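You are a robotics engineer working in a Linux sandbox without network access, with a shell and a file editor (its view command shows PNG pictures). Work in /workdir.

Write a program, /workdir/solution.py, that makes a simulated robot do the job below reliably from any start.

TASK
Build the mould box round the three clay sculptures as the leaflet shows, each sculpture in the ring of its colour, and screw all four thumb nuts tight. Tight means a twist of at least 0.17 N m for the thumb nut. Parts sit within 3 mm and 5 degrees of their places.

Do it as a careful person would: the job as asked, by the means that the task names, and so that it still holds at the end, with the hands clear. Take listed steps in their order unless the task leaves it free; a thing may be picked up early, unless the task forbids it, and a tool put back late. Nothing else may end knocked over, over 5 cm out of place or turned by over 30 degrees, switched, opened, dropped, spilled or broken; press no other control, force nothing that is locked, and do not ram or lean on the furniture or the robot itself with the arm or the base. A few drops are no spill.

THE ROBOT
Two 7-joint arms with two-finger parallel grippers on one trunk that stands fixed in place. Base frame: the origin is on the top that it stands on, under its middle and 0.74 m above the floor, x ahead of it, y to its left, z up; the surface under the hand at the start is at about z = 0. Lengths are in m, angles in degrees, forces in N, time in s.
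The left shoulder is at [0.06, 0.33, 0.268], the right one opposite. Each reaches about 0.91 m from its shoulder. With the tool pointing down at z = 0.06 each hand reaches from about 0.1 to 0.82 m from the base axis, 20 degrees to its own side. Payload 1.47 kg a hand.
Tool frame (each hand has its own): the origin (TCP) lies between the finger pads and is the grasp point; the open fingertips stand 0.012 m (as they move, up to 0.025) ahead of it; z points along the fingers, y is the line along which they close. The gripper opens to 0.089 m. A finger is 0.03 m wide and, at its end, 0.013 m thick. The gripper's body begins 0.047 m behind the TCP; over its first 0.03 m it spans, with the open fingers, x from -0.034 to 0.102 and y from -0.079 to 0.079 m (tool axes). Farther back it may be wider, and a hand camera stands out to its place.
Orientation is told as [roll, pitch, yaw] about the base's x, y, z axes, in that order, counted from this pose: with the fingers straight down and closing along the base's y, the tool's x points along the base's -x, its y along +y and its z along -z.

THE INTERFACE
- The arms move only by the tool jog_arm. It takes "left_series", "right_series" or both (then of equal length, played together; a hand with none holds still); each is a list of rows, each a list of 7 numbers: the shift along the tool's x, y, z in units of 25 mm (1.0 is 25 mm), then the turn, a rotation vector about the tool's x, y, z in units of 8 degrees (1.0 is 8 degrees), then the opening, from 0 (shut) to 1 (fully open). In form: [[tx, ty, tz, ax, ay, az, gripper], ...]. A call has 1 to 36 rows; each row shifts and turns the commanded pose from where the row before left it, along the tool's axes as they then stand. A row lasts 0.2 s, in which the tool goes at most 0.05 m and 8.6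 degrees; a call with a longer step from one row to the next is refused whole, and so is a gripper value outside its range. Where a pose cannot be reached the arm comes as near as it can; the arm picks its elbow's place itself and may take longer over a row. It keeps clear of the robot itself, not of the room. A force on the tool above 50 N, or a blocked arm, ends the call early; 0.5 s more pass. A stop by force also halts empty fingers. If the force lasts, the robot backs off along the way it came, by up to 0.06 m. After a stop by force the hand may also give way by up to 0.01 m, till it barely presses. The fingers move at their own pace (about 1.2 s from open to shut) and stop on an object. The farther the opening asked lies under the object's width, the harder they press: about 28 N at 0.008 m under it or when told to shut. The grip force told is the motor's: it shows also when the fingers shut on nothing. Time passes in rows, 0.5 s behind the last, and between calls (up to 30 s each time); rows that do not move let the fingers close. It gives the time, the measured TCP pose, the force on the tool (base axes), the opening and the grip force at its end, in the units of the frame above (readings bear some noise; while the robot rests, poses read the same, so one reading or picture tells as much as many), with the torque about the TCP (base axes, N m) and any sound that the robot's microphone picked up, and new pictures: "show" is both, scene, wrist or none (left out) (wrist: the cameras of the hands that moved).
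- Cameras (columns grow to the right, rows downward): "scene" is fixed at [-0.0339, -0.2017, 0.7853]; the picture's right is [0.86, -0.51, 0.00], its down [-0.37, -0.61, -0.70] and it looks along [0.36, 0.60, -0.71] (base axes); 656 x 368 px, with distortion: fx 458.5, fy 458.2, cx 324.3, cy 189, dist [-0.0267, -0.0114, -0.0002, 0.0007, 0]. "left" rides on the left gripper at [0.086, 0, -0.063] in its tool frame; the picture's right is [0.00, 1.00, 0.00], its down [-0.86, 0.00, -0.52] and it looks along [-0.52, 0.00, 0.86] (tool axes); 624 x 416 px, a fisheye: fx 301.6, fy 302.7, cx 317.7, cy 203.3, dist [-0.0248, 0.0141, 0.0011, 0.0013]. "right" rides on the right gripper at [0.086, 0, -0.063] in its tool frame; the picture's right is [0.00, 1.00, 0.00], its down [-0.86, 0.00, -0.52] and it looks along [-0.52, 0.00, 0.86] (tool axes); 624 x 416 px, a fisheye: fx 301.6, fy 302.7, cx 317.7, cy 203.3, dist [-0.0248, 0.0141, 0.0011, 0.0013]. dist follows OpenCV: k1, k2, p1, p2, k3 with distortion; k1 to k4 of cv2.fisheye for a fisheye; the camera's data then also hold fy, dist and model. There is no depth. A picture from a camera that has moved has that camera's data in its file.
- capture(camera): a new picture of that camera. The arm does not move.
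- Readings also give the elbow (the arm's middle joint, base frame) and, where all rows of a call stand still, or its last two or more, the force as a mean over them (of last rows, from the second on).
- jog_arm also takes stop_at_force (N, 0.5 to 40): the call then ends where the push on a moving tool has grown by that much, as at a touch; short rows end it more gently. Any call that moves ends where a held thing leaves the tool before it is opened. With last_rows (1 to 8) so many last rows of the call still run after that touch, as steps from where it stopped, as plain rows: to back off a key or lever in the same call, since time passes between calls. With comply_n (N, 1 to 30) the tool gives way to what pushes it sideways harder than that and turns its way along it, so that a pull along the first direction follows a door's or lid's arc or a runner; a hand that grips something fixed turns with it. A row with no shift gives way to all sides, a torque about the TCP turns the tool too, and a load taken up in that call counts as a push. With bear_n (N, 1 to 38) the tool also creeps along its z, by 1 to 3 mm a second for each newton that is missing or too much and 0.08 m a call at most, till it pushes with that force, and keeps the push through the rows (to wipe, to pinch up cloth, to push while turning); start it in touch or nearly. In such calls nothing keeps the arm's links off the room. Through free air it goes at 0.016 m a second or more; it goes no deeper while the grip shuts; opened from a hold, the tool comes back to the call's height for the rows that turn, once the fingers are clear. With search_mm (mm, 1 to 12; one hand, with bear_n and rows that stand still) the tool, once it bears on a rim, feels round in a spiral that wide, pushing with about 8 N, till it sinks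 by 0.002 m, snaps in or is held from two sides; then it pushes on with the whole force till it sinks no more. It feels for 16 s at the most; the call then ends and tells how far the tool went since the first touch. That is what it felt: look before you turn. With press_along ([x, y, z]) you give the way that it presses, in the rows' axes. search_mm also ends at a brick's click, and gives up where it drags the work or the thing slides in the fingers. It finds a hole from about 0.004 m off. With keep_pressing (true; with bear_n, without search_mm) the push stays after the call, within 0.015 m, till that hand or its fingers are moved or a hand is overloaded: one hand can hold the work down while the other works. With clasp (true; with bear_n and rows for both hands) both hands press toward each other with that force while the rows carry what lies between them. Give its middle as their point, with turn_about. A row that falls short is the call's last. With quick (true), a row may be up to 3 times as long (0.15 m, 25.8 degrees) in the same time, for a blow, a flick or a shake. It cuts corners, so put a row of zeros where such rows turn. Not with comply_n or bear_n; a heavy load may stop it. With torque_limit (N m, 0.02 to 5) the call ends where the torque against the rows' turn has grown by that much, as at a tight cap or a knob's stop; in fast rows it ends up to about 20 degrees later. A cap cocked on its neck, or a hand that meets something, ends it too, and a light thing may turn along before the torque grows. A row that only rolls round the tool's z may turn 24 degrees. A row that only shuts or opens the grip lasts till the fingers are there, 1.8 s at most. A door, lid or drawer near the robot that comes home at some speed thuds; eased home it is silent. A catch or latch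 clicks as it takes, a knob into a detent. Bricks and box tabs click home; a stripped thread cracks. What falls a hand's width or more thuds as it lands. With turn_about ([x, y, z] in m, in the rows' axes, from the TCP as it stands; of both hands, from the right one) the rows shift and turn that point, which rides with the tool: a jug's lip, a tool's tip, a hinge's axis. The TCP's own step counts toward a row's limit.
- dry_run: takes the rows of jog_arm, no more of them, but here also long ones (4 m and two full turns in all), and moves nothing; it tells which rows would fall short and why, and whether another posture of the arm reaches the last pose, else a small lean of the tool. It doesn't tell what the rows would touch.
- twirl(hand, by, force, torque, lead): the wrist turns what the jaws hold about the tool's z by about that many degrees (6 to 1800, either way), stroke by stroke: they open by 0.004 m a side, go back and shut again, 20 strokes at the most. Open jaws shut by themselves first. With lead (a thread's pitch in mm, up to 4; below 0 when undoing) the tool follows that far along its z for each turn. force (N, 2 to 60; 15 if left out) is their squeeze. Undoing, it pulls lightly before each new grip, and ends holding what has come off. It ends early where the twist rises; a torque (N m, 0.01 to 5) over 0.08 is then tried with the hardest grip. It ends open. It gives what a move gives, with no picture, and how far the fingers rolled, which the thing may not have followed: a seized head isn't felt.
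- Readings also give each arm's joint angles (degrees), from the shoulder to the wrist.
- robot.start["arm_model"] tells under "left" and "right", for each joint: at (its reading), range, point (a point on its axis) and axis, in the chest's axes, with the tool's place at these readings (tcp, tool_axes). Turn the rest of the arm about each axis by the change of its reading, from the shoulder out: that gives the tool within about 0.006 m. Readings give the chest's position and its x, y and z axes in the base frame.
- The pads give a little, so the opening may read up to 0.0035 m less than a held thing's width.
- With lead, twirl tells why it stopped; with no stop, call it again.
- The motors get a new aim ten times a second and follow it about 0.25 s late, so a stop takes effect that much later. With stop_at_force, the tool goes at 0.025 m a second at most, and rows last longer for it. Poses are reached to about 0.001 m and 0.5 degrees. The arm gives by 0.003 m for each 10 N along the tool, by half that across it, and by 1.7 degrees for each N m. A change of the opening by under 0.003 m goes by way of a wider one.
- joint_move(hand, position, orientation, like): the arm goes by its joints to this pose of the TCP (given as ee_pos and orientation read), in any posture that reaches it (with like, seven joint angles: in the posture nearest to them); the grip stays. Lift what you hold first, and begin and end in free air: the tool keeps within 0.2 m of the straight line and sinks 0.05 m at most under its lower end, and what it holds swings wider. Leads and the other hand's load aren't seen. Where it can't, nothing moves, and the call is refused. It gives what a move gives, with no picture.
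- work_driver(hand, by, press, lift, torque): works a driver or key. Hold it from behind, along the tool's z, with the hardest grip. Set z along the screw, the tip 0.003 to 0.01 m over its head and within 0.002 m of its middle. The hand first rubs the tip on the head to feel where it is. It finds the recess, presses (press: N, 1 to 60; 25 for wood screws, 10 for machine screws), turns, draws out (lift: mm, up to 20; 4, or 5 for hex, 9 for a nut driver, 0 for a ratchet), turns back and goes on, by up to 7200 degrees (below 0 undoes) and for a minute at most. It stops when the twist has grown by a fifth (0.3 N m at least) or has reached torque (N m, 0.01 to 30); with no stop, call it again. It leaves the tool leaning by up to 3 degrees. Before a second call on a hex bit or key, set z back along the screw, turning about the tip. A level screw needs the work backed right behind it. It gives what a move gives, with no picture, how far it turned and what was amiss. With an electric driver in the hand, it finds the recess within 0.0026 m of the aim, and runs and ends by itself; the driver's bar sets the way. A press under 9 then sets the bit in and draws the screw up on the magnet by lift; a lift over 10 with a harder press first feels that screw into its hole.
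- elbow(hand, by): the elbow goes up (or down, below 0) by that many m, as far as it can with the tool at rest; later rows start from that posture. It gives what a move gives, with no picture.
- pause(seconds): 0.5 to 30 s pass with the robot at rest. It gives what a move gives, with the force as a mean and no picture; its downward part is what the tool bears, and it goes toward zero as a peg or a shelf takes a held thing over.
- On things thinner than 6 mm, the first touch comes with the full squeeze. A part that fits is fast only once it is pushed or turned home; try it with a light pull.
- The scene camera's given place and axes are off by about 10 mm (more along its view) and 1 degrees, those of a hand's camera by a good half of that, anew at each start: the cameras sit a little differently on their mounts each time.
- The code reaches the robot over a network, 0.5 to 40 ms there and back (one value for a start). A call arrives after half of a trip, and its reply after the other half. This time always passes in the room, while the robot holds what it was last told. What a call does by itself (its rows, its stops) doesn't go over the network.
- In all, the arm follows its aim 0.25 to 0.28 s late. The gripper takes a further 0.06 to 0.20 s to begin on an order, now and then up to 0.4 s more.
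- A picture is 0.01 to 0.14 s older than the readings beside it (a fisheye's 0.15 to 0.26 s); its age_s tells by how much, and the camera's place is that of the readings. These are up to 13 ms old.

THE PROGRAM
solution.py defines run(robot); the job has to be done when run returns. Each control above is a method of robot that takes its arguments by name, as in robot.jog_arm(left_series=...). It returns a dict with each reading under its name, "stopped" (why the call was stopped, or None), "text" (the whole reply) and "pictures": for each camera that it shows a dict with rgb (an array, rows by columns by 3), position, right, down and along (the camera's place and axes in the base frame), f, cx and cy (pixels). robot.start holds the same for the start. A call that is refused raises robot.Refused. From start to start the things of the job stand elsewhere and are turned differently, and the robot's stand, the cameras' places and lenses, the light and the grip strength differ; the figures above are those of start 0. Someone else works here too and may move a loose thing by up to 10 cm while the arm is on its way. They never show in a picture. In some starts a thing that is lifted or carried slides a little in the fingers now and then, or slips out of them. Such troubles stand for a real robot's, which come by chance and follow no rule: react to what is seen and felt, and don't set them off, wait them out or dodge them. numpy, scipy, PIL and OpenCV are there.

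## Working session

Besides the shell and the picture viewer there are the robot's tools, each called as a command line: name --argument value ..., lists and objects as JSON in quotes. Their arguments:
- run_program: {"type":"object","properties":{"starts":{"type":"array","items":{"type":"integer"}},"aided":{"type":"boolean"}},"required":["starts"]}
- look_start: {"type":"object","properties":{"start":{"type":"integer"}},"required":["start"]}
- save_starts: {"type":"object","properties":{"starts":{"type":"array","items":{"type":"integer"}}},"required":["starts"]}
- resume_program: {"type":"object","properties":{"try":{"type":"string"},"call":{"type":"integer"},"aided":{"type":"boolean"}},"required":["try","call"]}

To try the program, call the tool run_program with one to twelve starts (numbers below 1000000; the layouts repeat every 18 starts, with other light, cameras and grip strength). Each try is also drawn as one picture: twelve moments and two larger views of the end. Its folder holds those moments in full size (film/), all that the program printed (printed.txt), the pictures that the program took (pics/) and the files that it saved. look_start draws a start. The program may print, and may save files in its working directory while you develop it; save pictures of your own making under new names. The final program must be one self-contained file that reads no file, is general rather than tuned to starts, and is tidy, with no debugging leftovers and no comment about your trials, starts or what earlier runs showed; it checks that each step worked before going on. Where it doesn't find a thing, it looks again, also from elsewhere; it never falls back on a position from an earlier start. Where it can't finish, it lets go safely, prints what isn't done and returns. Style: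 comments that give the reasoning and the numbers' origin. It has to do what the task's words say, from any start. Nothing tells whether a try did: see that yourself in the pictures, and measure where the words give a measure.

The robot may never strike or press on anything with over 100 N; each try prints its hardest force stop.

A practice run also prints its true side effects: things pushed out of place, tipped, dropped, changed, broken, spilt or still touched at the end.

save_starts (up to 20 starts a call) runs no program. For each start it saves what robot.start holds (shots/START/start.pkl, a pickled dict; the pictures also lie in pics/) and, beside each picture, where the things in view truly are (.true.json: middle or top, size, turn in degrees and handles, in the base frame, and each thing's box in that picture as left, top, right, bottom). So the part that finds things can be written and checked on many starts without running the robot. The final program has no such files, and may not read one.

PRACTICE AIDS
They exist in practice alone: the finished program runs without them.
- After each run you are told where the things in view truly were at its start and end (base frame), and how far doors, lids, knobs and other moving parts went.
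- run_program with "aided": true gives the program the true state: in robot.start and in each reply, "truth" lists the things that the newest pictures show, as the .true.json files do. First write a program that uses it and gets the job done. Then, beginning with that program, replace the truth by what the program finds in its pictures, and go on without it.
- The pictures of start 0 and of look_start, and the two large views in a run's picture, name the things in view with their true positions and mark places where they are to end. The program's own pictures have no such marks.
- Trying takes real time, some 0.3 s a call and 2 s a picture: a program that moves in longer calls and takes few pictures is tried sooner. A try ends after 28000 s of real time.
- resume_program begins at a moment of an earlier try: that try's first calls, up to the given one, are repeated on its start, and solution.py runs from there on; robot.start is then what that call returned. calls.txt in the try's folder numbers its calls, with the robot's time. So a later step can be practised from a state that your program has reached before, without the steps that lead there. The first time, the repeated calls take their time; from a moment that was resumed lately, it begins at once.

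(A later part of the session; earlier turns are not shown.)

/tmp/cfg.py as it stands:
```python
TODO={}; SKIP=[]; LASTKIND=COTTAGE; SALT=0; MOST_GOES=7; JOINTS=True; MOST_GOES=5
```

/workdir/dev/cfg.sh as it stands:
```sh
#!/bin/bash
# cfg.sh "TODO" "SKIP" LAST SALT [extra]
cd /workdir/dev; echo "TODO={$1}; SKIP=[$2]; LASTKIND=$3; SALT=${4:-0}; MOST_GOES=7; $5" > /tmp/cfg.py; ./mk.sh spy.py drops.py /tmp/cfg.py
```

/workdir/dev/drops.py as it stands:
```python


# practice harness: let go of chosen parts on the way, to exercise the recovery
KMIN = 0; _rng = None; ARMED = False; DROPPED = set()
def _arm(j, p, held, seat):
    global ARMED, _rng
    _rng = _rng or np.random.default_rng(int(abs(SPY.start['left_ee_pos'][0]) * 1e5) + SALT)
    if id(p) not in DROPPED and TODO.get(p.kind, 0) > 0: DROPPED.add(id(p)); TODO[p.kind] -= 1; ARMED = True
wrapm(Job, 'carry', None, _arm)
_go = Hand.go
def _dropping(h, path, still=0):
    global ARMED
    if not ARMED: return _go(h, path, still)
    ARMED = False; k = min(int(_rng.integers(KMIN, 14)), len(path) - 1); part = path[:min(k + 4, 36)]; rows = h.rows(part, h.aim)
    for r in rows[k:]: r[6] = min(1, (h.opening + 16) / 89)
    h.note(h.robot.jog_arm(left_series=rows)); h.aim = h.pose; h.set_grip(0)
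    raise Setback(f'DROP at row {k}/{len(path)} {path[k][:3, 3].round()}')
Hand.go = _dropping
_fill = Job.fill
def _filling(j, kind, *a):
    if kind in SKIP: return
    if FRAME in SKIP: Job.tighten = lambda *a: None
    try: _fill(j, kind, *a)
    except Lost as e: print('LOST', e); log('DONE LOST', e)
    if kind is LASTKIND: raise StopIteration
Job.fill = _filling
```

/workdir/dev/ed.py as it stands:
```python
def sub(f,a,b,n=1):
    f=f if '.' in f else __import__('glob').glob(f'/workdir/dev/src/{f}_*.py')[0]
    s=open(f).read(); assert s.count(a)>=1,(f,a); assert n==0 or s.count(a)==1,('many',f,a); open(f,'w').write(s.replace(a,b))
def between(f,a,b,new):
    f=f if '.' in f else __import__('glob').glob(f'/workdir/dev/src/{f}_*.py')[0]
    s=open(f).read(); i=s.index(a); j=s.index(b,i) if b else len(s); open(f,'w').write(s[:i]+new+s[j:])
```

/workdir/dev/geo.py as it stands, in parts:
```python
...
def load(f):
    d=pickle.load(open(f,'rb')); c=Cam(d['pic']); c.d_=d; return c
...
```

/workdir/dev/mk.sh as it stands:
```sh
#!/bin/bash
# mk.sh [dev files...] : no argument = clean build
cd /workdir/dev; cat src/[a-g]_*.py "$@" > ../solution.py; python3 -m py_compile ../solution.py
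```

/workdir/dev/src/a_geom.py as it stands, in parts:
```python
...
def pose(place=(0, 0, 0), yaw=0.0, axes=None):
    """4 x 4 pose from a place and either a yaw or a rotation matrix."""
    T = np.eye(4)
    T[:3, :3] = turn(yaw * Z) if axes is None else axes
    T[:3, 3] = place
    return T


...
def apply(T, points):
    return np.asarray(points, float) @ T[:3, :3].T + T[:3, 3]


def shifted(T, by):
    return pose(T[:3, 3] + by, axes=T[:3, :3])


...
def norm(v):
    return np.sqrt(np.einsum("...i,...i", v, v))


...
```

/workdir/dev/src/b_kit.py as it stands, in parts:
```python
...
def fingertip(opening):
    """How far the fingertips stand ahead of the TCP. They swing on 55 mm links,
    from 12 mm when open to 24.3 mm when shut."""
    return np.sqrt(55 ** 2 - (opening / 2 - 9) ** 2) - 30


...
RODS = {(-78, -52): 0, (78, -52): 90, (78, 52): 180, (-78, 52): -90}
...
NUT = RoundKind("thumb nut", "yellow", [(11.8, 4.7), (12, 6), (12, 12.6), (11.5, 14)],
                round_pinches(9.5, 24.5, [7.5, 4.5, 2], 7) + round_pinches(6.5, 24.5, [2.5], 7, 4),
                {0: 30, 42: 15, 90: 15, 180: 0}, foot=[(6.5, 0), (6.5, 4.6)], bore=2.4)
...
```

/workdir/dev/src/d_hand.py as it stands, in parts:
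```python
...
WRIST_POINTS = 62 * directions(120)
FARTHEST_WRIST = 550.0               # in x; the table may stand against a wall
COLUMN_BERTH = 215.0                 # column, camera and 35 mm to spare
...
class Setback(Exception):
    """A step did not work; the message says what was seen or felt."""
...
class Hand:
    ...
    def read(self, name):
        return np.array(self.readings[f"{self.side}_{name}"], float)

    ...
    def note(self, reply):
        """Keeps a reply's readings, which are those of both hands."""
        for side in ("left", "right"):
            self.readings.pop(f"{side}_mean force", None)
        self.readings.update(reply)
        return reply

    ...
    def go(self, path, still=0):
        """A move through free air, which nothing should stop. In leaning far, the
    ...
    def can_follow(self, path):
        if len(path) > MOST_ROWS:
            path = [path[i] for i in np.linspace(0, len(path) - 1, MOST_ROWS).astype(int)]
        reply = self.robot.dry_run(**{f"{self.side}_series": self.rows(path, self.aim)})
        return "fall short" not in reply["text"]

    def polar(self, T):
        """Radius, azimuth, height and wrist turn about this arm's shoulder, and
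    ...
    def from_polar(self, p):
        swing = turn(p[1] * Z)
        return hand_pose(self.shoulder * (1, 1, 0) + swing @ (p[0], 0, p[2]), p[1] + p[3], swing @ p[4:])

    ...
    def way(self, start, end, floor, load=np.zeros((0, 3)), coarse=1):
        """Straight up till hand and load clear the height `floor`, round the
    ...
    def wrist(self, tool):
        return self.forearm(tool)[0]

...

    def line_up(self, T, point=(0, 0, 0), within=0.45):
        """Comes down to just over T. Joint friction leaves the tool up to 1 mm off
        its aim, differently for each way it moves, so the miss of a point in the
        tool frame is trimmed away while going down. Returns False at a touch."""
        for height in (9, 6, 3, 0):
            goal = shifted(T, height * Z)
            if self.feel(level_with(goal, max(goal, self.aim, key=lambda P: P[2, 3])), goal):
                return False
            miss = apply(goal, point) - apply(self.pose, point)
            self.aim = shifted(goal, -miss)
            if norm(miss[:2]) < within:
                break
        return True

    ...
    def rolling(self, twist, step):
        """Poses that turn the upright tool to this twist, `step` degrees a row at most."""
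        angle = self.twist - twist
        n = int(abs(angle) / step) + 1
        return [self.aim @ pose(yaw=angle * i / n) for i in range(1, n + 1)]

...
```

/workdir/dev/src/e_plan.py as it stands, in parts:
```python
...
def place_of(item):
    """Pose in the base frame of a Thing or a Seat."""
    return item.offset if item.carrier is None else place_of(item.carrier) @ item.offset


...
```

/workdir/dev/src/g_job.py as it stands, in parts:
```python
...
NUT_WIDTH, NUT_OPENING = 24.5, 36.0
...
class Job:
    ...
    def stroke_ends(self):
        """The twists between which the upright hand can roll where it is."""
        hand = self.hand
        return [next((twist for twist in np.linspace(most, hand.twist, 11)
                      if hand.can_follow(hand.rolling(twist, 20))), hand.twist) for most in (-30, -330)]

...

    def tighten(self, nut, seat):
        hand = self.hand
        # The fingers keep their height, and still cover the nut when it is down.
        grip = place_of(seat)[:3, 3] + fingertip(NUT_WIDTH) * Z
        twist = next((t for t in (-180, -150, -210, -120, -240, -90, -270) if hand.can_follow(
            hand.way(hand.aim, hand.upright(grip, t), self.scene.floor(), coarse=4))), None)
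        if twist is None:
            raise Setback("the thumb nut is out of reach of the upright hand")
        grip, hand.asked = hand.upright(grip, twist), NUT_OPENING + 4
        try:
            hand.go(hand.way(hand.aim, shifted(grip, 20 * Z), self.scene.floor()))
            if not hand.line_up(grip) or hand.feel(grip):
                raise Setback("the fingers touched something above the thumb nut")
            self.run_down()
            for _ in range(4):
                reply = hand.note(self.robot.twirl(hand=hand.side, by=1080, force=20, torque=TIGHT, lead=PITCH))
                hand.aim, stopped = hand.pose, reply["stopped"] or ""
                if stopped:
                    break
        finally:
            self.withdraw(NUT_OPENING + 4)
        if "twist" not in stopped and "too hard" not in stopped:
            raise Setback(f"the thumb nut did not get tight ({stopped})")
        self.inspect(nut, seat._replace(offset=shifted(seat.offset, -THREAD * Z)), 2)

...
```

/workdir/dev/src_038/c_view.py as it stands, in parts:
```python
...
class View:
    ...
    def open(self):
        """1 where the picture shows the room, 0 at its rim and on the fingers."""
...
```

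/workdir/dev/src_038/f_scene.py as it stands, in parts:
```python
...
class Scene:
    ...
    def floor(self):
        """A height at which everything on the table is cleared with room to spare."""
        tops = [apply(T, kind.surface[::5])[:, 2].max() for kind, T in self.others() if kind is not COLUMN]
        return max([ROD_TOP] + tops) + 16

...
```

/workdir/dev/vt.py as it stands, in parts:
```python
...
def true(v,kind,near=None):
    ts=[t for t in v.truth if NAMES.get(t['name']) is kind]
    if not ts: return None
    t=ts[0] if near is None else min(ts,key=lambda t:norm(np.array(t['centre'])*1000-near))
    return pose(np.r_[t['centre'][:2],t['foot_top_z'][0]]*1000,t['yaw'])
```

```bash
cd /workdir; grep RES runs/044*/log.txt | cut -c1-260; tail -5 runs/044*/log.txt | cut -c1-200
```

```text
RES -1 (114, 42, -159, -8, 21) 0 [-7, -81, -45, 147, -24, 112, 72] [-0.23  0.33  0.35] -> [-29, -89, -84, 174, -64, 100, 63] [-0.22  0.24  0.28] [113.  42.]  
RES -1 (114, 42, -159, -8, 21) -0.02 [-4, -84, -46, 147, -26, 114, 75] [-0.23  0.35  0.34] -> [-28, -94, -86, 173, -66, 105, 65] [-0.23  0.24  0.25] [115.  42.]  
RES -1 (114, 42, -159, -8, 21) -0.05 [4, -91, -46, 146, -28, 119, 84] [-0.23  0.39  0.3 ] -> [-27, -94, -86, 173, -67, 104, 65] [-0.23  0.24  0.25] [117.  41.]  
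RES -1 (114, 42, -159, -8, 21) -0.1 [12, -99, -45, 145, -30, 124, 93] [-0.22  0.42  0.26] -> [-28, -96, -87, 173, -67, 107, 66] [-0.22  0.24  0.24] [113.  42.]  
RES -1 (114, 42, -202, 9, 21) 0 [10, -79, -44, 145, -29, 122, 45] [-0.21  0.42  0.36] -> [-7, -88, -81, 173, -67, 107, 41] [-0.24  0.34  0.28] [114.  43.]  
RES -1 (114, 42, -202, 9, 21) -0.02 [12, -81, -45, 145, -30, 123, 48] [-0.21  0.43  0.35] -> [-6, -93, -83, 173, -68, 112, 43] [-0.24  0.35  0.26] [114.  42.]  
RES -1 (114, 42, -202, 9, 21) -0.05 [20, -89, -45, 144, -30, 128, 57] [-0.2   0.47  0.31] -> [-6, -97, -84, 172, -69, 116, 44] [-0.23  0.35  0.23] [113.  42.]  
RES -1 (114, 42, -202, 9, 21) -0.1 [31, -99, -44, 142, -30, 135, 69] [-0.17  0.51  0.26] -> [-6, -96, -83, 173, -69, 115, 43] [-0.23  0.35  0.24] [114.  42.]  
RES -1 (110, 42, -180, 0, 12) 0 [-2, -86, -37, 151, -29, 116, 60] [-0.23  0.35  0.33] dry fails [110. 101.] the robot's body
RES -1 (110, 42, -180, 0, 12) -0.02 [4, -90, -38, 150, -30, 119, 65] [-0.23  0.38  0.31] dry fails [110. 101.] the robot's body
RES -1 (110, 42, -180, 0, 12) -0.05 [10, -95, -38, 150, -31, 122, 71] [-0.22  0.41  0.28] dry fails [110. 101.] the robot's body
RES -1 (110, 42, -180, 0, 12) -0.1 [26, -105, -36, 147, -33, 132, 86] [-0.19  0.49  0.23] dry fails [110. 101.] the robot's body
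RES -1 (120, 132, -180, 0, 0) 0 [-4, -93, -30, 156, -34, 113, 58] [-0.24  0.34  0.3 ] dry fails [120. 220.] the robot's body
RES -1 (120, 132, -180, 0, 0) -0.02 [4, -96, -31, 155, -35, 117, 64] [-0.23  0.37  0.28] dry fails [120. 210.] the robot's body
RES -1 (120, 132, -180, 0, 0) -0.05 [13, -102, -30, 154, -37, 124, 72] [-0.22  0.42  0.25] dry fails [120. 210.] the robot's body
RES -1 (120, 132, -180, 0, 0) -0.1 [37, -112, -25, 150, -36, 138, 93] [-0.16  0.52  0.21] dry fails [120. 220.] the robot's body
RES 1 (114, 42, -159, -8, 21) 0 [-1, -87, -46, 147, -27, 116, 79] [-0.23  0.36  0.32] -> [-27, -96, -87, 173, -67, 106, 65] [-0.22  0.24  0.24] [116.  41.]  
RES 1 (114, 42, -159, -8, 21) -0.02 [2, -89, -46, 146, -27, 117, 82] [-0.23  0.38  0.31] -> [-28, -96, -87, 173, -67, 106, 65] [-0.22  0.24  0.24] [114.  42.]  
RES 1 (114, 42, -159, -8, 21) -0.05 [10, -98, -46, 145, -29, 123, 91] [-0.22  0.42  0.27] -> [-28, -94, -86, 173, -66, 105, 65] [-0.22  0.24  0.25] [115.  42.]  
RES 1 (114, 42, -159, -8, 21) -0.1 [20, -107, -43, 144, -31, 129, 103] [-0.2   0.47  0.22] -> [-28, -94, -86, 173, -67, 105, 65] [-0.22  0.24  0.25] [116.  42.]  
RES 1 (114, 42, -202, 9, 21) 0 [16, -85, -45, 145, -30, 125, 52] [-0.21  0.45  0.33] -> [-6, -95, -83, 172, -69, 113, 44] [-0.24  0.35  0.25] [116.  42.]  
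RES 1 (114, 42, -202, 9, 21) -0.02 [19, -87, -45, 144, -30, 127, 55] [-0.2   0.46  0.32] -> [-6, -94, -83, 173, -69, 113, 43] [-0.23  0.35  0.25] [113.  42.]  
RES 1 (114, 42, -202, 9, 21) -0.05 [27, -95, -45, 143, -31, 133, 65] [-0.19  0.5   0.28] -> [-6, -94, -83, 173, -69, 113, 43] [-0.24  0.35  0.25] [114.  42.]  
RES 1 (114, 42, -202, 9, 21) -0.1 [38, -103, -42, 141, -30, 139, 78] [-0.15  0.54  0.24] -> [-6, -97, -84, 172, -69, 115, 44] [-0.24  0.35  0.24] [114.  42.]  
RES 1 (110, 42, -180, 0, 12) 0 [5, -91, -38, 150, -31, 120, 66] [-0.23  0.39  0.31] dry fails [110. 101.] the robot's body
RES 1 (110, 42, -180, 0, 12) -0.02 [12, -95, -38, 149, -32, 123, 72] [-0.22  0.42  0.28] dry fails [110. 101.] the robot's body
RES 1 (110, 42, -180, 0, 12) -0.05 [23, -103, -36, 148, -32, 131, 84] [-0.2   0.47  0.24] dry fails [110. 101.] the robot's body
RES 1 (110, 42, -180, 0, 12) -0.1 [35, -112, -33, 146, -32, 138, 96] [-0.16  0.52  0.2 ] dry fails [110. 101.] the robot's body
RES 1 (120, 132, -180, 0, 0) 0 [4, -97, -31, 155, -35, 118, 65] [-0.24  0.38  0.28] dry fails [120. 210.] the robot's body
RES 1 (120, 132, -180, 0, 0) -0.02 [10, -100, -31, 154, -37, 122, 70] [-0.22  0.41  0.26] dry fails [120. 210.] the robot's body
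RES 1 (120, 132, -180, 0, 0) -0.05 [25, -108, -29, 152, -38, 131, 82] [-0.2   0.48  0.22] dry fails [120. 210.] the robot's body
RES 1 (120, 132, -180, 0, 0) -0.1 [41, -114, -24, 150, -37, 140, 96] [-0.15  0.53  0.19] dry fails [120. 210.] the robot's body
  #136 311s jog_a L1 p[102.3 485.2 273.6] o[   0.2    0.2 -105. ] F[0.5 0.9 0.3] T0.04 w88.9 J [26, -103, -26, 148, -35, 131, 83]  
  #137 312s joint hand=left positi=[0.1272929517266554, 0.5811407148351577, 0.33] orient=[0, 0, -105] like=[87, -25, -12, 130, 0, 80, 0] p[127.4 580.9 329.6] o[  -0.1   -0.3 -105. ] F[ 0.   0.4 -1.2] 
  #138 313s jog_a L3 p[103.5 485.1 248.1] o[  -0.2    0.5 -104.9] F[ 0.7  0.6 -0.4] T0.01 w88.9 J [4, -97, -31, 155, -36, 118, 65]  
  #139 314s elbow hand=left by=-0.1 p[103.7 485.5 248.4] o[   0.1    0.3 -104.9] F[ 0.1  0.1 -0.1] T-0.04 w88.9 J [41, -114, -24, 150, -37, 140, 96]  
RES 1 (120, 132, -180, 0, 0) -0.1 [41, -114, -24, 150, -37, 140, 96] [-0.15  0.53  0.19] dry fails [120. 210.] the robot's body
```

```bash
cd /workdir/dev; cp -r src src_040; cat > e7.py <<'E'
from ed import *
sub('d','''    def line_up(self, T, point=(0, 0, 0), within=0.45):
        """Comes down to just over T. Joint friction leaves the tool up to 1 mm off
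        its aim, differently for each way it moves, so the miss of a point in the
        tool frame is trimmed away while going down. Returns False at a touch."""
''','''    def make_room(self, T):
        """Close to the column the arm folds to its limit if the elbow is on top. With
        that swung aside, the wrist joint stands further from the shoulder."""
        if norm(self.wrist(T) - self.shoulder) < FOLDED and abs(self.read("joint angles")[2]) < 25:
            self.note(self.robot.elbow(hand=self.side, by=-0.06))

    def line_up(self, T, point=(0, 0, 0), within=0.45):
        """Comes down to just over T. Joint friction leaves the tool up to 1 mm off
        its aim, differently for each way it moves, so the miss of a point in the
        tool frame is trimmed away while going down. Returns False at a touch."""
        self.make_room(T)
''')
sub('d','''FARTHEST_WRIST = 550.0 ''','''FOLDED = 150.0                       # shoulder to wrist; the elbow joint's range ends at 137
FARTHEST_WRIST = 550.0 ''')
between('g','''    def tighten(self, nut, seat):''','''        try:
            hand.go(hand.way(hand.aim, shifted(grip, 20 * Z)''','''    def nut_grip(self, seat):
        """The hand's pose for turning a nut. It is upright unless the wrist would then
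        come within 4 mm of the column, as the pads put up with a few degrees of lean."""
        hand = self.hand
        radius, azimuth, height = hand.polar(place_of(seat) @ pose(NUT.middle))[:3]
        for lean, twist in itertools.product((0, 2, 4, 6, 8), (-180, -150, -210, -120, -240, -90, -270)):
            # The fingertips stay level with the nut's foot, and so still cover it when it is down.
            back = pose((NUT.middle[2] - fingertip(NUT_WIDTH) - lean / 3) * Z)
            grip, nearer = (hand.from_polar(np.array([r, azimuth, height, twist, 0, lean, 0])) @ back
                            for r in (radius, radius - 4))
            stroke = [nearer @ pose(yaw=yaw) for yaw in (20, 40, 0, -20, -40)]
            if hand.can_follow(hand.way(hand.aim, nearer, self.scene.floor(), coarse=4) + stroke):
                return grip
        raise Setback("the thumb nut is out of the hand's reach")

    def tighten(self, nut, seat):
        hand, grip = self.hand, self.nut_grip(seat)
        hand.asked = NUT_OPENING + 4
''')
sub('g','"""The twists between which the upright hand can roll where it is."""','"""The twists between which the hand can roll where it is."""')
sub('d','"""Poses that turn the upright tool to this twist,','"""Poses that roll the tool to this twist,')
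E
python3 e7.py; cat > t31.py <<'E'
from t15 import *
import json
for s in range(18):
    t=json.load(open(f'/workdir/shots/{s}/pics/000_scene.true.json')); t=t if isinstance(t,list) else t.get('things',t)
    rd=pickle.load(open(f'/workdir/shots/{s}/start.pkl','rb')); sh=1000*(np.array(rd['chest position'])+rd['arm_model']['left']['point'][0])
    out=[]
    for x in t:
        c=np.array(x['centre'])*1000
        if x['name']=='mould box base': out.append(('rods',sorted(round(norm((apply(pose((*c[:2],0),x['yaw']),(*r,0))-sh)[:2])) for r in RODS)))
        elif x['name'].startswith('clay'): out.append((x['name'][5:8],round(norm((c-sh)[:2]))))
    print(s,out)
E
python3 t31.py; ./cfg.sh "" "" COTTAGE 0 "JOINTS=True; MOST_GOES=5"; grep -n "upright(" src/*.py
```

```text
0 [('rods', [154, 245, 256, 319]), ('cot', 155), ('pum', 142), ('aco', 217)]
1 [('rods', [224, 312, 324, 390]), ('cot', 138), ('pum', 130), ('aco', 215)]
2 [('rods', [151, 251, 252, 322]), ('cot', 119), ('pum', 148), ('aco', 215)]
3 [('rods', [185, 243, 289, 329]), ('cot', 114), ('pum', 180), ('aco', 264)]
4 [('rods', [206, 289, 308, 368]), ('cot', 118), ('pum', 210), ('aco', 156)]
5 [('rods', [129, 223, 254, 312]), ('cot', 105), ('pum', 166), ('aco', 137)]
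6 [('rods', [168, 246, 271, 326]), ('cot', 119), ('pum', 176), ('aco', 271)]
7 [('rods', [192, 276, 294, 355]), ('cot', 108), ('pum', 218), ('aco', 160)]
8 [('rods', [186, 272, 288, 350]), ('cot', 110), ('pum', 213), ('aco', 140)]
9 [('rods', [159, 249, 261, 324]), ('cot', 132), ('pum', 186), ('aco', 139)]
10 [('rods', [208, 251, 312, 342]), ('cot', 160), ('pum', 175), ('aco', 210)]
11 [('rods', [193, 280, 294, 358]), ('cot', 115), ('pum', 196), ('aco', 254)]
12 [('rods', [207, 288, 308, 368]), ('cot', 132), ('pum', 125), ('aco', 274)]
13 [('rods', [301, 388, 416, 483]), ('cot', 468), ('pum', 437), ('aco', 508)]
14 [('rods', [224, 311, 324, 389]), ('cot', 141), ('pum', 195), ('aco', 265)]
15 [('rods', [215, 244, 318, 339]), ('cot', 164), ('pum', 174), ('aco', 247)]
16 [('rods', [224, 274, 328, 364]), ('cot', 122), ('pum', 213), ('aco', 288)]
17 [('rods', [172, 222, 276, 310]), ('cot', 169), ('pum', 112), ('aco', 168)]
src/d_hand.py:171:    def upright(self, place, twist):
src/g_job.py:42:        T = hand.upright((point[0], point[1], height + CAMERA_PLACE[2]), twist)
```

run_program --starts '[116,113,115,111]' --aided true

```text
start 116: the program ran to its end; ended at 416 s after 245 calls; force stops 0; side effects: none; picture: runs/045_start116/film.png
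truly, at the start (base frame, m): mould box base middle [0.307, 0.423, 0.057], turned -98.0 degrees; clay cottage middle [0.169, 0.348, 0.028], turned -93.0 degrees; clay pumpkin middle [0.217, 0.186, 0.017], turned -54.0 degrees; clay acorn middle [0.139, 0.214, 0.019], turned -84.0 degrees; corner post middle [0.413, 0.268, 0.048], turned -90.0 degrees; corner post middle [0.413, 0.216, 0.048], turned -90.0 degrees; corner post middle [0.413, 0.164, 0.048], turned -90.0 degrees; corner post middle [0.413, 0.112, 0.048], turned -90.0 degrees; short wall middle [0.121, 0.702, 0.045], turned -103.0 degrees; short wall middle [0.162, 0.693, 0.045], turned -103.0 degrees; long wall middle [0.203, 0.684, 0.045], turned -103.0 degrees; long wall middle [0.244, 0.675, 0.045], turned -103.0 degrees; clamp frame middle [0.424, 0.685, 0.018], turned -110.0 degrees; pouring funnel middle [0.283, 0.225, 0.039], turned -90.0 degrees; depth pin middle [0.283, 0.145, 0.031], turned -90.0 degrees; thumb nut middle [0.35, 0.274, 0.015], turned -90.0 degrees
truly, at the end (base frame, m): mould box base middle [0.307, 0.423, 0.057], turned -98.0 degrees; clay cottage middle [0.314, 0.46, 0.042], turned 179.0 degrees; clay pumpkin middle [0.285, 0.41, 0.031], turned 2.0 degrees; clay acorn middle [0.322, 0.378, 0.033], turned 84.0 degrees; corner post middle [0.413, 0.268, 0.048], turned -90.0 degrees; corner post middle [0.413, 0.216, 0.048], turned -90.0 degrees; corner post middle [0.413, 0.164, 0.048], turned -90.0 degrees; corner post middle [0.413, 0.112, 0.048], turned -90.0 degrees; short wall middle [0.121, 0.702, 0.045], turned -103.0 degrees; short wall middle [0.162, 0.693, 0.045], turned -103.0 degrees; long wall middle [0.203, 0.684, 0.045], turned -103.0 degrees; long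 wall middle [0.244, 0.675, 0.045], turned -103.0 degrees; clamp frame middle [0.424, 0.685, 0.018], turned -110.0 degrees; pouring funnel middle [0.283, 0.225, 0.039], turned -90.0 degrees; depth pin middle [0.283, 0.145, 0.031], turned -90.0 degrees; thumb nut middle [0.35, 0.274, 0.015], turned -90.0 degrees
pumpkin: the grip on the pumpkin is 0 mm wide
test over

start 113: the program ran to its end; ended at 348 s after 213 calls; force stops 0; side effects: none; picture: runs/045_start113/film.png
truly, at the start (base frame, m): mould box base middle [0.252, 0.437, 0.057], turned -105.0 degrees; clay cottage middle [0.137, 0.259, 0.028], turned -84.0 degrees; clay pumpkin middle [0.152, 0.192, 0.017], turned -91.0 degrees; clay acorn middle [0.075, 0.194, 0.019], turned -102.0 degrees; corner post middle [0.407, 0.277, 0.048], turned -86.0 degrees; corner post middle [0.411, 0.225, 0.048], turned -86.0 degrees; corner post middle [0.414, 0.173, 0.048], turned -86.0 degrees; corner post middle [0.418, 0.122, 0.048], turned -86.0 degrees; short wall middle [0.125, 0.672, 0.045], turned -73.0 degrees; short wall middle [0.165, 0.684, 0.045], turned -73.0 degrees; long wall middle [0.205, 0.696, 0.045], turned -73.0 degrees; long wall middle [0.246, 0.709, 0.045], turned -73.0 degrees; clamp frame middle [0.434, 0.708, 0.018], turned -57.0 degrees; pouring funnel middle [0.281, 0.225, 0.039], turned -86.0 degrees; depth pin middle [0.286, 0.145, 0.031], turned -86.0 degrees; thumb nut middle [0.344, 0.279, 0.015], turned -86.0 degrees
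truly, at the end (base frame, m): mould box base middle [0.252, 0.437, 0.057], turned -105.0 degrees; clay cottage middle [0.264, 0.473, 0.042], turned -68.0 degrees; clay pumpkin middle [0.229, 0.426, 0.031], turned -68.0 degrees; clay acorn middle [0.263, 0.391, 0.033], turned 67.0 degrees; corner post middle [0.407, 0.277, 0.048], turned -86.0 degrees; corner post middle [0.411, 0.225, 0.048], turned -86.0 degrees; corner post middle [0.414, 0.173, 0.048], turned -86.0 degrees; corner post middle [0.418, 0.122, 0.048], turned -86.0 degrees; short wall middle [0.125, 0.672, 0.045], turned -73.0 degrees; short wall middle [0.165, 0.684, 0.045], turned -73.0 degrees; long wall middle [0.205, 0.696, 0.045], turned -73.0 degrees; long wall middle [0.246, 0.709, 0.045], turned -73.0 degrees; clamp frame middle [0.434, 0.708, 0.018], turned -57.0 degrees; pouring funnel middle [0.281, 0.225, 0.039], turned -86.0 degrees; depth pin middle [0.286, 0.145, 0.031], turned -86.0 degrees; thumb nut middle [0.344, 0.279, 0.015], turned -86.0 degrees
test over

start 115: the program ran to its end; ended at 327 s after 192 calls; force stops 0; side effects: none; picture: runs/045_start115/film.png
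truly, at the start (base frame, m): mould box base middle [0.31, 0.431, 0.057], turned -96.0 degrees; clay cottage middle [0.165, 0.304, 0.028], turned -97.0 degrees; clay pumpkin middle [0.214, 0.175, 0.017], turned -104.0 degrees; clay acorn middle [0.143, 0.193, 0.019], turned -85.0 degrees; corner post middle [0.441, 0.283, 0.048], turned -90.0 degrees; corner post middle [0.442, 0.231, 0.048], turned -90.0 degrees; corner post middle [0.442, 0.179, 0.048], turned -90.0 degrees; corner post middle [0.442, 0.127, 0.048], turned -90.0 degrees; short wall middle [0.13, 0.681, 0.045], turned -84.0 degrees; short wall middle [0.172, 0.686, 0.045], turned -84.0 degrees; long wall middle [0.214, 0.69, 0.045], turned -84.0 degrees; long wall middle [0.256, 0.694, 0.045], turned -84.0 degrees; clamp frame middle [0.449, 0.686, 0.018], turned -60.0 degrees; pouring funnel middle [0.312, 0.238, 0.039], turned -90.0 degrees; depth pin middle [0.312, 0.158, 0.031], turned -90.0 degrees; thumb nut middle [0.378, 0.288, 0.015], turned -90.0 degrees
truly, at the end (base frame, m): mould box base middle [0.31, 0.431, 0.057], turned -96.0 degrees; clay cottage middle [0.316, 0.469, 0.042], turned 174.0 degrees; clay pumpkin middle [0.289, 0.417, 0.031], turned 14.0 degrees; clay acorn middle [0.328, 0.386, 0.033], turned 80.0 degrees; corner post middle [0.441, 0.283, 0.048], turned -90.0 degrees; corner post middle [0.442, 0.231, 0.048], turned -90.0 degrees; corner post middle [0.442, 0.179, 0.048], turned -90.0 degrees; corner post middle [0.442, 0.127, 0.048], turned -90.0 degrees; short wall middle [0.13, 0.681, 0.045], turned -84.0 degrees; short wall middle [0.172, 0.686, 0.045], turned -84.0 degrees; long wall middle [0.214, 0.69, 0.045], turned -84.0 degrees; long wall middle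 [0.256, 0.694, 0.045], turned -84.0 degrees; clamp frame middle [0.449, 0.686, 0.018], turned -60.0 degrees; pouring funnel middle [0.312, 0.238, 0.039], turned -90.0 degrees; depth pin middle [0.312, 0.158, 0.031], turned -90.0 degrees; thumb nut middle [0.378, 0.288, 0.015], turned -90.0 degrees
test over

start 111: the program ran to its end; ended at 276 s after 174 calls; force stops 0; side effects: none; picture: runs/045_start111/film.png
truly, at the start (base frame, m): mould box base middle [0.292, 0.422, 0.057], turned -87.0 degrees; clay cottage middle [0.151, 0.261, 0.028], turned -56.0 degrees; clay pumpkin middle [0.168, 0.185, 0.017], turned -62.0 degrees; clay acorn middle [0.215, 0.116, 0.019], turned -77.0 degrees; corner post middle [0.413, 0.268, 0.048], turned -90.0 degrees; corner post middle [0.413, 0.216, 0.048], turned -90.0 degrees; corner post middle [0.413, 0.164, 0.048], turned -90.0 degrees; corner post middle [0.413, 0.112, 0.048], turned -90.0 degrees; short wall middle [0.176, 0.644, 0.045], turned -69.0 degrees; short wall middle [0.215, 0.659, 0.045], turned -69.0 degrees; long wall middle [0.254, 0.674, 0.045], turned -69.0 degrees; long wall middle [0.293, 0.689, 0.045], turned -69.0 degrees; clamp frame middle [0.456, 0.671, 0.018], turned -84.0 degrees; pouring funnel middle [0.283, 0.225, 0.039], turned -90.0 degrees; depth pin middle [0.283, 0.145, 0.031], turned -90.0 degrees; thumb nut middle [0.35, 0.274, 0.015], turned -90.0 degrees
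truly, at the end (base frame, m): mould box base middle [0.292, 0.422, 0.057], turned -87.0 degrees; clay cottage middle [0.292, 0.46, 0.042], turned -84.0 degrees; clay pumpkin middle [0.272, 0.405, 0.031], turned 45.0 degrees; clay acorn middle [0.316, 0.381, 0.033], turned -63.0 degrees; corner post middle [0.413, 0.268, 0.048], turned -90.0 degrees; corner post middle [0.413, 0.216, 0.048], turned -90.0 degrees; corner post middle [0.413, 0.164, 0.048], turned -90.0 degrees; corner post middle [0.413, 0.112, 0.048], turned -90.0 degrees; short wall middle [0.176, 0.644, 0.045], turned -69.0 degrees; short wall middle [0.215, 0.659, 0.045], turned -69.0 degrees; long wall middle [0.254, 0.674, 0.045], turned -69.0 degrees; long wall middle [0.293, 0.689, 0.045], turned -69.0 degrees; clamp frame middle [0.456, 0.671, 0.018], turned -84.0 degrees; thumb nut middle [0.35, 0.274, 0.015], turned -90.0 degrees; thumb nut middle [0.35, 0.218, 0.015], turned -90.0 degrees; frame rest middle [0.456, 0.671, 0.007], turned -84.0 degrees
pumpkin: stopped in row 7 (left hand): the held thing left the tool; the commanded pose is now the measured one
test over
```

```bash
cd /workdir; for s in 116 113 115 111; do echo == $s; grep "PLAN\|SETBACK\|DONE\|by=-" runs/045_start$s/log.txt | cut -c1-190; done
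```

```text
== 116
PLAN acorn cost 29.8 REST tilt 0 27.5 44 [ 146.  -56.   33. -195.    4.   14.    0.] [ 186.   53.   33. -188.    2.   15.    0.]
PLAN acorn cost 13.2 goal 27.5 44 [ 187.   53.   33. -188.    2.   15.    0.] [267.  12.  47. -95. -15.   1.   0.]
DONE True acorn 195s cpu 45
PLAN pumpkin cost 20.9 goal 33.5 50 [ 216.  -42.   34. -137.   -5.    6.    0.] [ 240.   19.   48. -208.    3.    7.    0.]
SETBACK the grip on the pumpkin is 0 mm wide
PLAN pumpkin cost 13.7 goal 33.5 50 [ 161.  -67.   33. -173.   -2.   15.    0.] [ 243.   19.   48. -207.    7.   13.    0.]
DONE True pumpkin 294s cpu 61
PLAN cottage cost 39.4 REST tilt 0 51 67 [ 114.    9.   42. -185.    2.   22.    0.] [ 143.   67.   42. -187.    3.   22.    0.]
  #171 302s elbow hand=left by=-0.06 p[173.9 348.6 132.7] o[   0.1  -22.5 -175.4] F[-0.1 -0.8  0.2] T-0.02 w66.6 J [32, -63, -40, 169, -26, 92, 28]  
PLAN cottage cost 11.7 goal 51 67 [ 143.   66.   42. -201.    8.   21.    0.] [ 283.   27.   56. -305.   18.  -13.    0.]
DONE True cottage 416s cpu 74
== 113
PLAN acorn cost 30.0 REST tilt 0 27.5 44 [ 142.  -84.   33. -175.   -1.   15.    0.] [ 437.  -86.   33. -139.  -10.   11.    0.]
PLAN acorn cost 13.8 goal 27.5 44 [ 438.  -86.   33. -139.  -10.   11.    0.] [ 213.   18.   47. -108.  -14.    5.    0.]
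DONE True acorn 191s cpu 41
PLAN pumpkin cost 11.6 goal 33.5 50 [ 170.  -56.   34. -176.   -1.   15.    0.] [ 197.   28.   48. -238.   13.    8.    0.]
DONE True pumpkin 234s cpu 42
PLAN cottage cost 14.5 REST tilt 0 51 67 [ 109.  -43.   41. -183.    2.   30.    0.] [ 375.   43.   41. -208.   14.   26.    0.]
PLAN cottage cost 7.8 goal 51 67 [ 372.   43.   42. -103.    7.   -2.    0.] [ 248.   35.   56. -139.    5.   -6.    0.]
DONE True cottage 348s cpu 59
== 115
PLAN acorn cost 25.7 REST tilt 0 27.5 44 [ 166.  -59.   33. -186.    2.   15.    0.] [ 422.  -83.   33. -172.   -2.   15.    0.]
PLAN acorn cost 13.7 goal 27.5 44 [ 423.  -83.   33. -172.   -2.   15.    0.] [275.  13.  47. -94. -15.   1.   0.]
DONE True acorn 213s cpu 58
PLAN pumpkin cost 10.8 goal 33.5 50 [ 219.  -46.   34. -257.    7.    2.    0.] [ 247.   20.   48. -206.    3.    7.    0.]
DONE True pumpkin 262s cpu 61
PLAN cottage cost 17.4 goal 51 67 [ 114.  -14.   46. -172.   -3.   22.    0.] [ 288.   27.   60. -303.   19.  -12.    0.]
  #147 267s elbow hand=left by=-0.06 p[170.6 305.5 133.3] o[ -0.1 -22.6 173.9] F[0.1 0.  1.5] T0.02 w67.0 J [-31, -66, 41, 169, 28, 93, -28]  
DONE True cottage 327s cpu 62
== 111
PLAN acorn cost 19.1 goal 27.5 44 [ 265.  -54.   34. -152.    0.    0.    0.] [ 261.   11.   48. -204.    0.    0.    0.]
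DONE True acorn 78s cpu 10
PLAN pumpkin cost 21.4 goal 33.5 50 [ 184.  -53.   34. -158.   -3.    7.    0.] [ 228.   19.   48. -196.    2.    7.    0.]
SETBACK stopped in row 7 (left hand): the held thing left the tool; the commanded pose is now the measured one
PLAN pumpkin cost 18.0 goal 33.5 50 [ 183.  -39.   33. -261.   15.    2.    0.] [ 231.   19.   48. -196.    4.   14.    0.]
  #99 160s elbow hand=left by=-0.06 p[201.1 216.  132.5] o[ -0.1 -15.1  60.2] F[-0.7 -0.6  0. ] T-0.03 w49.4 J [18, -68, 42, 173, 25, 72, -92]  
DONE True pumpkin 201s cpu 35
PLAN cottage cost 7.5 goal 51 67 [ 175.  -24.   42. -216.    9.   12.    0.] [ 265.   29.   56. -296.   13.   -7.    0.]
DONE True cottage 276s cpu 48
```

```bash
cd /workdir/dev; ./cfg.sh "" "ACORN,PUMPKIN,COTTAGE,SHORT_WALL,LONG_WALL" NUT 0 "JOINTS=True; MOST_GOES=5; wrapm(Job,'nut_grip',lambda r,j,s: log('NUTGRIP',j.hand.polar(r).round()))"
```

```text
(no output)
```

run_program --starts '[113,110]' --aided true

```text
start 113: the program ran to its end; ended at 1010 s after 665 calls; force stops 0; side effects: none; picture: runs/046_start113/film.png
truly, at the start (base frame, m): mould box base middle [0.252, 0.437, 0.057], turned -105.0 degrees; clay cottage middle [0.137, 0.259, 0.028], turned -84.0 degrees; clay pumpkin middle [0.152, 0.192, 0.017], turned -91.0 degrees; clay acorn middle [0.075, 0.194, 0.019], turned -102.0 degrees; corner post middle [0.407, 0.277, 0.048], turned -86.0 degrees; corner post middle [0.411, 0.225, 0.048], turned -86.0 degrees; corner post middle [0.414, 0.173, 0.048], turned -86.0 degrees; corner post middle [0.418, 0.122, 0.048], turned -86.0 degrees; short wall middle [0.125, 0.672, 0.045], turned -73.0 degrees; short wall middle [0.165, 0.684, 0.045], turned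 -73.0 degrees; long wall middle [0.205, 0.696, 0.045], turned -73.0 degrees; long wall middle [0.246, 0.709, 0.045], turned -73.0 degrees; clamp frame middle [0.434, 0.708, 0.018], turned -57.0 degrees; pouring funnel middle [0.281, 0.225, 0.039], turned -86.0 degrees; depth pin middle [0.286, 0.145, 0.031], turned -86.0 degrees; thumb nut middle [0.344, 0.279, 0.015], turned -86.0 degrees
truly, at the end (base frame, m): mould box base middle [0.23, 0.419, 0.057], turned -106.0 degrees; clay cottage middle [0.137, 0.259, 0.028], turned -84.0 degrees; clay pumpkin middle [0.152, 0.192, 0.017], turned -91.0 degrees; clay acorn middle [0.075, 0.194, 0.019], turned -102.0 degrees; corner post middle [0.201, 0.508, 0.054], turned -106.0 degrees; corner post middle [0.302, 0.48, 0.054], turned 165.0 degrees; corner post middle [0.159, 0.358, 0.054], turned -16.0 degrees; corner post middle [0.26, 0.33, 0.054], turned 74.0 degrees; short wall middle [0.125, 0.672, 0.045], turned -73.0 degrees; short wall middle [0.165, 0.684, 0.045], turned -73.0 degrees; long wall middle [0.205, 0.696, 0.045], turned -73.0 degrees; long wall middle [0.246, 0.709, 0.045], turned -73.0 degrees; clamp frame middle [0.231, 0.42, 0.098], turned -106.0 degrees; pouring funnel middle [0.281, 0.225, 0.039], turned -86.0 degrees; depth pin middle [0.286, 0.145, 0.031], turned -86.0 degrees; thumb nut middle [0.259, 0.33, 0.109], turned -110.0 degrees
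corner post: stopped in row 15 (left hand): the held thing left the tool; the commanded pose is now the measured one
thumb nut: the thumb nut did not get tight (the arm has no room for the strokes)
thumb nut: stopped in row 4 (left hand): the held thing left the tool; the commanded pose is now the measured one
thumb nut: the thumb nut is stuck
thumb nut: the thumb nut is not where it was
thumb nut: the thumb nut is out of the hand's reach
LOST the thumb nut could not be fitted
test over

start 110: the program ran to its end; ended at 891 s after 488 calls; force stops 0; side effects: none; picture: runs/046_start110/film.png
truly, at the start (base frame, m): mould box base middle [0.267, 0.436, 0.057], turned -97.0 degrees; clay cottage middle [0.166, 0.279, 0.028], turned -82.0 degrees; clay pumpkin middle [0.117, 0.193, 0.017], turned -116.0 degrees; clay acorn middle [0.146, 0.133, 0.019], turned -104.0 degrees; corner post middle [0.403, 0.281, 0.048], turned -84.0 degrees; corner post middle [0.409, 0.23, 0.048], turned -84.0 degrees; corner post middle [0.415, 0.178, 0.048], turned -84.0 degrees; corner post middle [0.421, 0.126, 0.048], turned -84.0 degrees; short wall middle [0.187, 0.649, 0.045], turned -88.0 degrees; short wall middle [0.228, 0.65, 0.045], turned -88.0 degrees; long wall middle [0.27, 0.652, 0.045], turned -88.0 degrees; long wall middle [0.312, 0.653, 0.045], turned -88.0 degrees; clamp frame middle [0.467, 0.68, 0.018], turned -104.0 degrees; pouring funnel middle [0.279, 0.224, 0.039], turned -84.0 degrees; depth pin middle [0.288, 0.145, 0.031], turned -84.0 degrees; thumb nut middle [0.34, 0.28, 0.015], turned -84.0 degrees
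truly, at the end (base frame, m): mould box base middle [0.264, 0.437, 0.057], turned -97.0 degrees; clay cottage middle [0.166, 0.279, 0.028], turned -82.0 degrees; clay pumpkin middle [0.117, 0.193, 0.017], turned -116.0 degrees; clay acorn middle [0.146, 0.133, 0.019], turned -104.0 degrees; corner post middle [0.221, 0.52, 0.054], turned -97.0 degrees; corner post middle [0.325, 0.508, 0.054], turned 173.0 degrees; corner post middle [0.204, 0.365, 0.054], turned -7.0 degrees; corner post middle [0.307, 0.353, 0.054], turned 83.0 degrees; short wall middle [0.187, 0.649, 0.045], turned -88.0 degrees; short wall middle [0.228, 0.65, 0.045], turned -88.0 degrees; long wall middle [0.27, 0.652, 0.045], turned -88.0 degrees; long wall middle [0.312, 0.653, 0.045], turned -88.0 degrees; clamp frame middle [0.263, 0.437, 0.098], turned -97.0 degrees; pouring funnel middle [0.279, 0.224, 0.039], turned -84.0 degrees; depth pin middle [0.288, 0.145, 0.031], turned -84.0 degrees; thumb nut middle [0.204, 0.365, 0.109], turned -80.0 degrees
thumb nut: the thumb nut did not get tight (the wrist has no room to roll)
test over
```

```bash
cd /workdir; for s in 113 110; do echo == $s; grep "NUTGRIP\|SETBACK\|DONE\|by=-\|stroke ends\|twirl" runs/046_start$s/log.txt | cut -c1-330; done
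```

```text
== 113
DONE True corner post 72s cpu 8
SETBACK stopped in row 15 (left hand): the held thing left the tool; the commanded pose is now the measured one
DONE True corner post 171s cpu 23
DONE True corner post 208s cpu 25
DONE True corner post 245s cpu 26
DONE True clamp frame 281s cpu 28
NUTGRIP [ 223.    5.  131. -180.    0.    0.    0.]
stroke ends [-30.0, -330.0]
  #250 413s twirl hand=left by=1080 force=20 torque=0.25 lead=0.8 p[281. 348. 127.] o[ 0.1  0.2 66.9] F[0.  0.2 0. ] T-0.02 w36.1 J [9, -48, -16, 172, -14, 57, -107] STOP the twist at the wrist rose to the torque asked for {'fingers rolled': 35.0, 'strokes': 2}
DONE True thumb nut 419s cpu 31
NUTGRIP [ 311.   33.  131. -180.    0.    0.    0.]
stroke ends [-30.0, -330.0]
  #332 560s twirl hand=left by=1080 force=20 torque=0.25 lead=0.8 p[321.6 498.4 127.9] o[  0.1  -0.2 126.7] F[ 0.2  0.1 -0.1] T0.0 w36.8 J [-7, -25, -26, 156, -15, 47, -74] STOP the twist at the wrist rose to the torque asked for {'fingers rolled': 2.0, 'strokes': 2}
DONE True thumb nut 566s cpu 35
NUTGRIP [ 253.   50.  131. -180.    0.    0.    0.]
stroke ends [-30.0, -330.0]
  #406 693s twirl hand=left by=1080 force=20 torque=0.25 lead=0.8 p[221.4 525.4 129.5] o[  0.   -0.2 162.3] F[ 0.2 -0.2  0.1] T-0.01 w38.0 J [-24, -42, -29, 166, -24, 55, -50] STOP the twist at the wrist rose to the torque asked for {'fingers rolled': 52.0, 'strokes': 2}
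DONE True thumb nut 699s cpu 37
NUTGRIP [ 129.   20.  133. -180.   -0.    4.    0.]
  #467 753s elbow hand=left by=-0.06 p[181.4 374.  153.2] o[   0.1   -3.9 -159.9] F[ 0.2 -0.4  0.4] T0.02 w39.8 J [19, -92, -34, 175, -31, 99, 37]  
stroke ends [-105.0, -255.0]
  #539 900s twirl hand=left by=1080 force=20 torque=0.25 lead=0.8 p[180.4 375.7 128.7] o[ 3.3  1.5 79.8] F[1.3 1.2 0.4] T0.03 w25.1 J [25, -100, -44, 178, -42, 105, -77] STOP the arm has no room for the strokes {'fingers rolled': 143.0, 'strokes': 5}
SETBACK the thumb nut did not get tight (the arm has no room for the strokes)
SETBACK stopped in row 4 (left hand): the held thing left the tool; the commanded pose is now the measured one
SETBACK the thumb nut is stuck
SETBACK stopped in row 2 (left hand): the held thing left the tool; the commanded pose is now the measured one
SETBACK the thumb nut is not where it was
SETBACK the thumb nut is out of the hand's reach
DONE LOST the thumb nut could not be fitted
== 110
DONE True corner post 68s cpu 9
DONE True corner post 106s cpu 9
DONE True corner post 149s cpu 10
DONE True corner post 188s cpu 11
DONE True clamp frame 223s cpu 13
NUTGRIP [ 250.    5.  131. -180.    0.    0.    0.]
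stroke ends [-30.0, -330.0]
  #210 381s twirl hand=left by=1080 force=20 torque=0.25 lead=0.8 p[308.3 352.3 127.3] o[  0.   -0.6 107.8] F[-0.  -0.2  0.1] T0.0 w36.2 J [12, -40, -19, 167, -16, 53, -64] STOP the twist at the wrist rose to the torque asked for {'fingers rolled': 996.0, 'strokes': 8}
DONE True thumb nut 386s cpu 18
NUTGRIP [ 320.   34.  131. -180.    0.    0.    0.]
stroke ends [-30.0, -330.0]
  #282 510s twirl hand=left by=1080 force=20 torque=0.25 lead=0.8 p[326.8 507.8 127.5] o[  0.   -0.1 118.2] F[-0.3 -0.1  0. ] T0.0 w35.5 J [-5, -23, -29, 155, -15, 46, -84] STOP the twist at the wrist rose to the torque asked for {'fingers rolled': 1.0, 'strokes': 2}
DONE True thumb nut 515s cpu 22
NUTGRIP [ 250.   49.  131. -180.    0.    0.    0.]
stroke ends [-30.0, -330.0]
  #369 664s twirl hand=left by=1080 force=20 torque=0.25 lead=0.8 p[222.3 520.  127.1] o[  0.    0.  120.8] F[-0.  -0.1  0. ] T0.0 w35.5 J [-14, -47, -39, 166, -33, 58, -83] STOP the twist at the wrist rose to the torque asked for {'fingers rolled': 11.0, 'strokes': 2}
DONE True thumb nut 669s cpu 26
NUTGRIP [ 148.   14.  131. -180.    0.    0.    0.]
  #410 709s elbow hand=left by=-0.06 p[203.7 364.7 152.2] o[   0.2    0.1 -166.4] F[ 0.   0.2 -0.7] T-0.01 w40.0 J [23, -90, -33, 176, -33, 94, 34]  
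stroke ends [-45.0, -330.0]
  #419 776s twirl hand=left by=1080 force=20 torque=0.25 lead=0.8 p[204.1 365.5 129.9] o[ 0.  -0.9 65.3] F[-0.   0.2 -0.5] T0.01 w36.2 J [29, -97, -42, 178, -44, 98, -88]  {'fingers rolled': 400.0, 'strokes': 7}
  #420 778s twirl hand=left by=1080 force=20 torque=0.25 lead=0.8 p[204.  365.6 129.9] o[ 0.  -0.9 65.2] F[-0.7  0.4  0.1] T-0.02 w25.0 J [29, -97, -42, 178, -44, 98, -88] STOP the wrist has no room to roll {'fingers rolled': 0.0, 'strokes': 0}
SETBACK the thumb nut did not get tight (the wrist has no room to roll)
NUTGRIP [ 148.   14.  131. -180.    0.    0.    0.]
  #446 814s elbow hand=left by=-0.06 p[203.9 364.3 151.8] o[   0.2    0.  -165.9] F[ 0.2 -0.1 -0.1] T0.01 w40.0 J [21, -89, -32, 176, -32, 92, 33]  
stroke ends [-45.0, -330.0]
  #480 885s twirl hand=left by=1080 force=20 torque=0.25 lead=0.8 p[203.7 364.2 128. ] o[ -0.1  -0.4 -79.8] F[ 0.1 -0.3  0.1] T-0.02 w36.6 J [31, -99, -46, 178, -46, 101, 129] STOP the twist at the wrist rose to the torque asked for {'fingers rolled': 1.0, 'strokes': 2}
DONE True thumb nut 891s cpu 30
```

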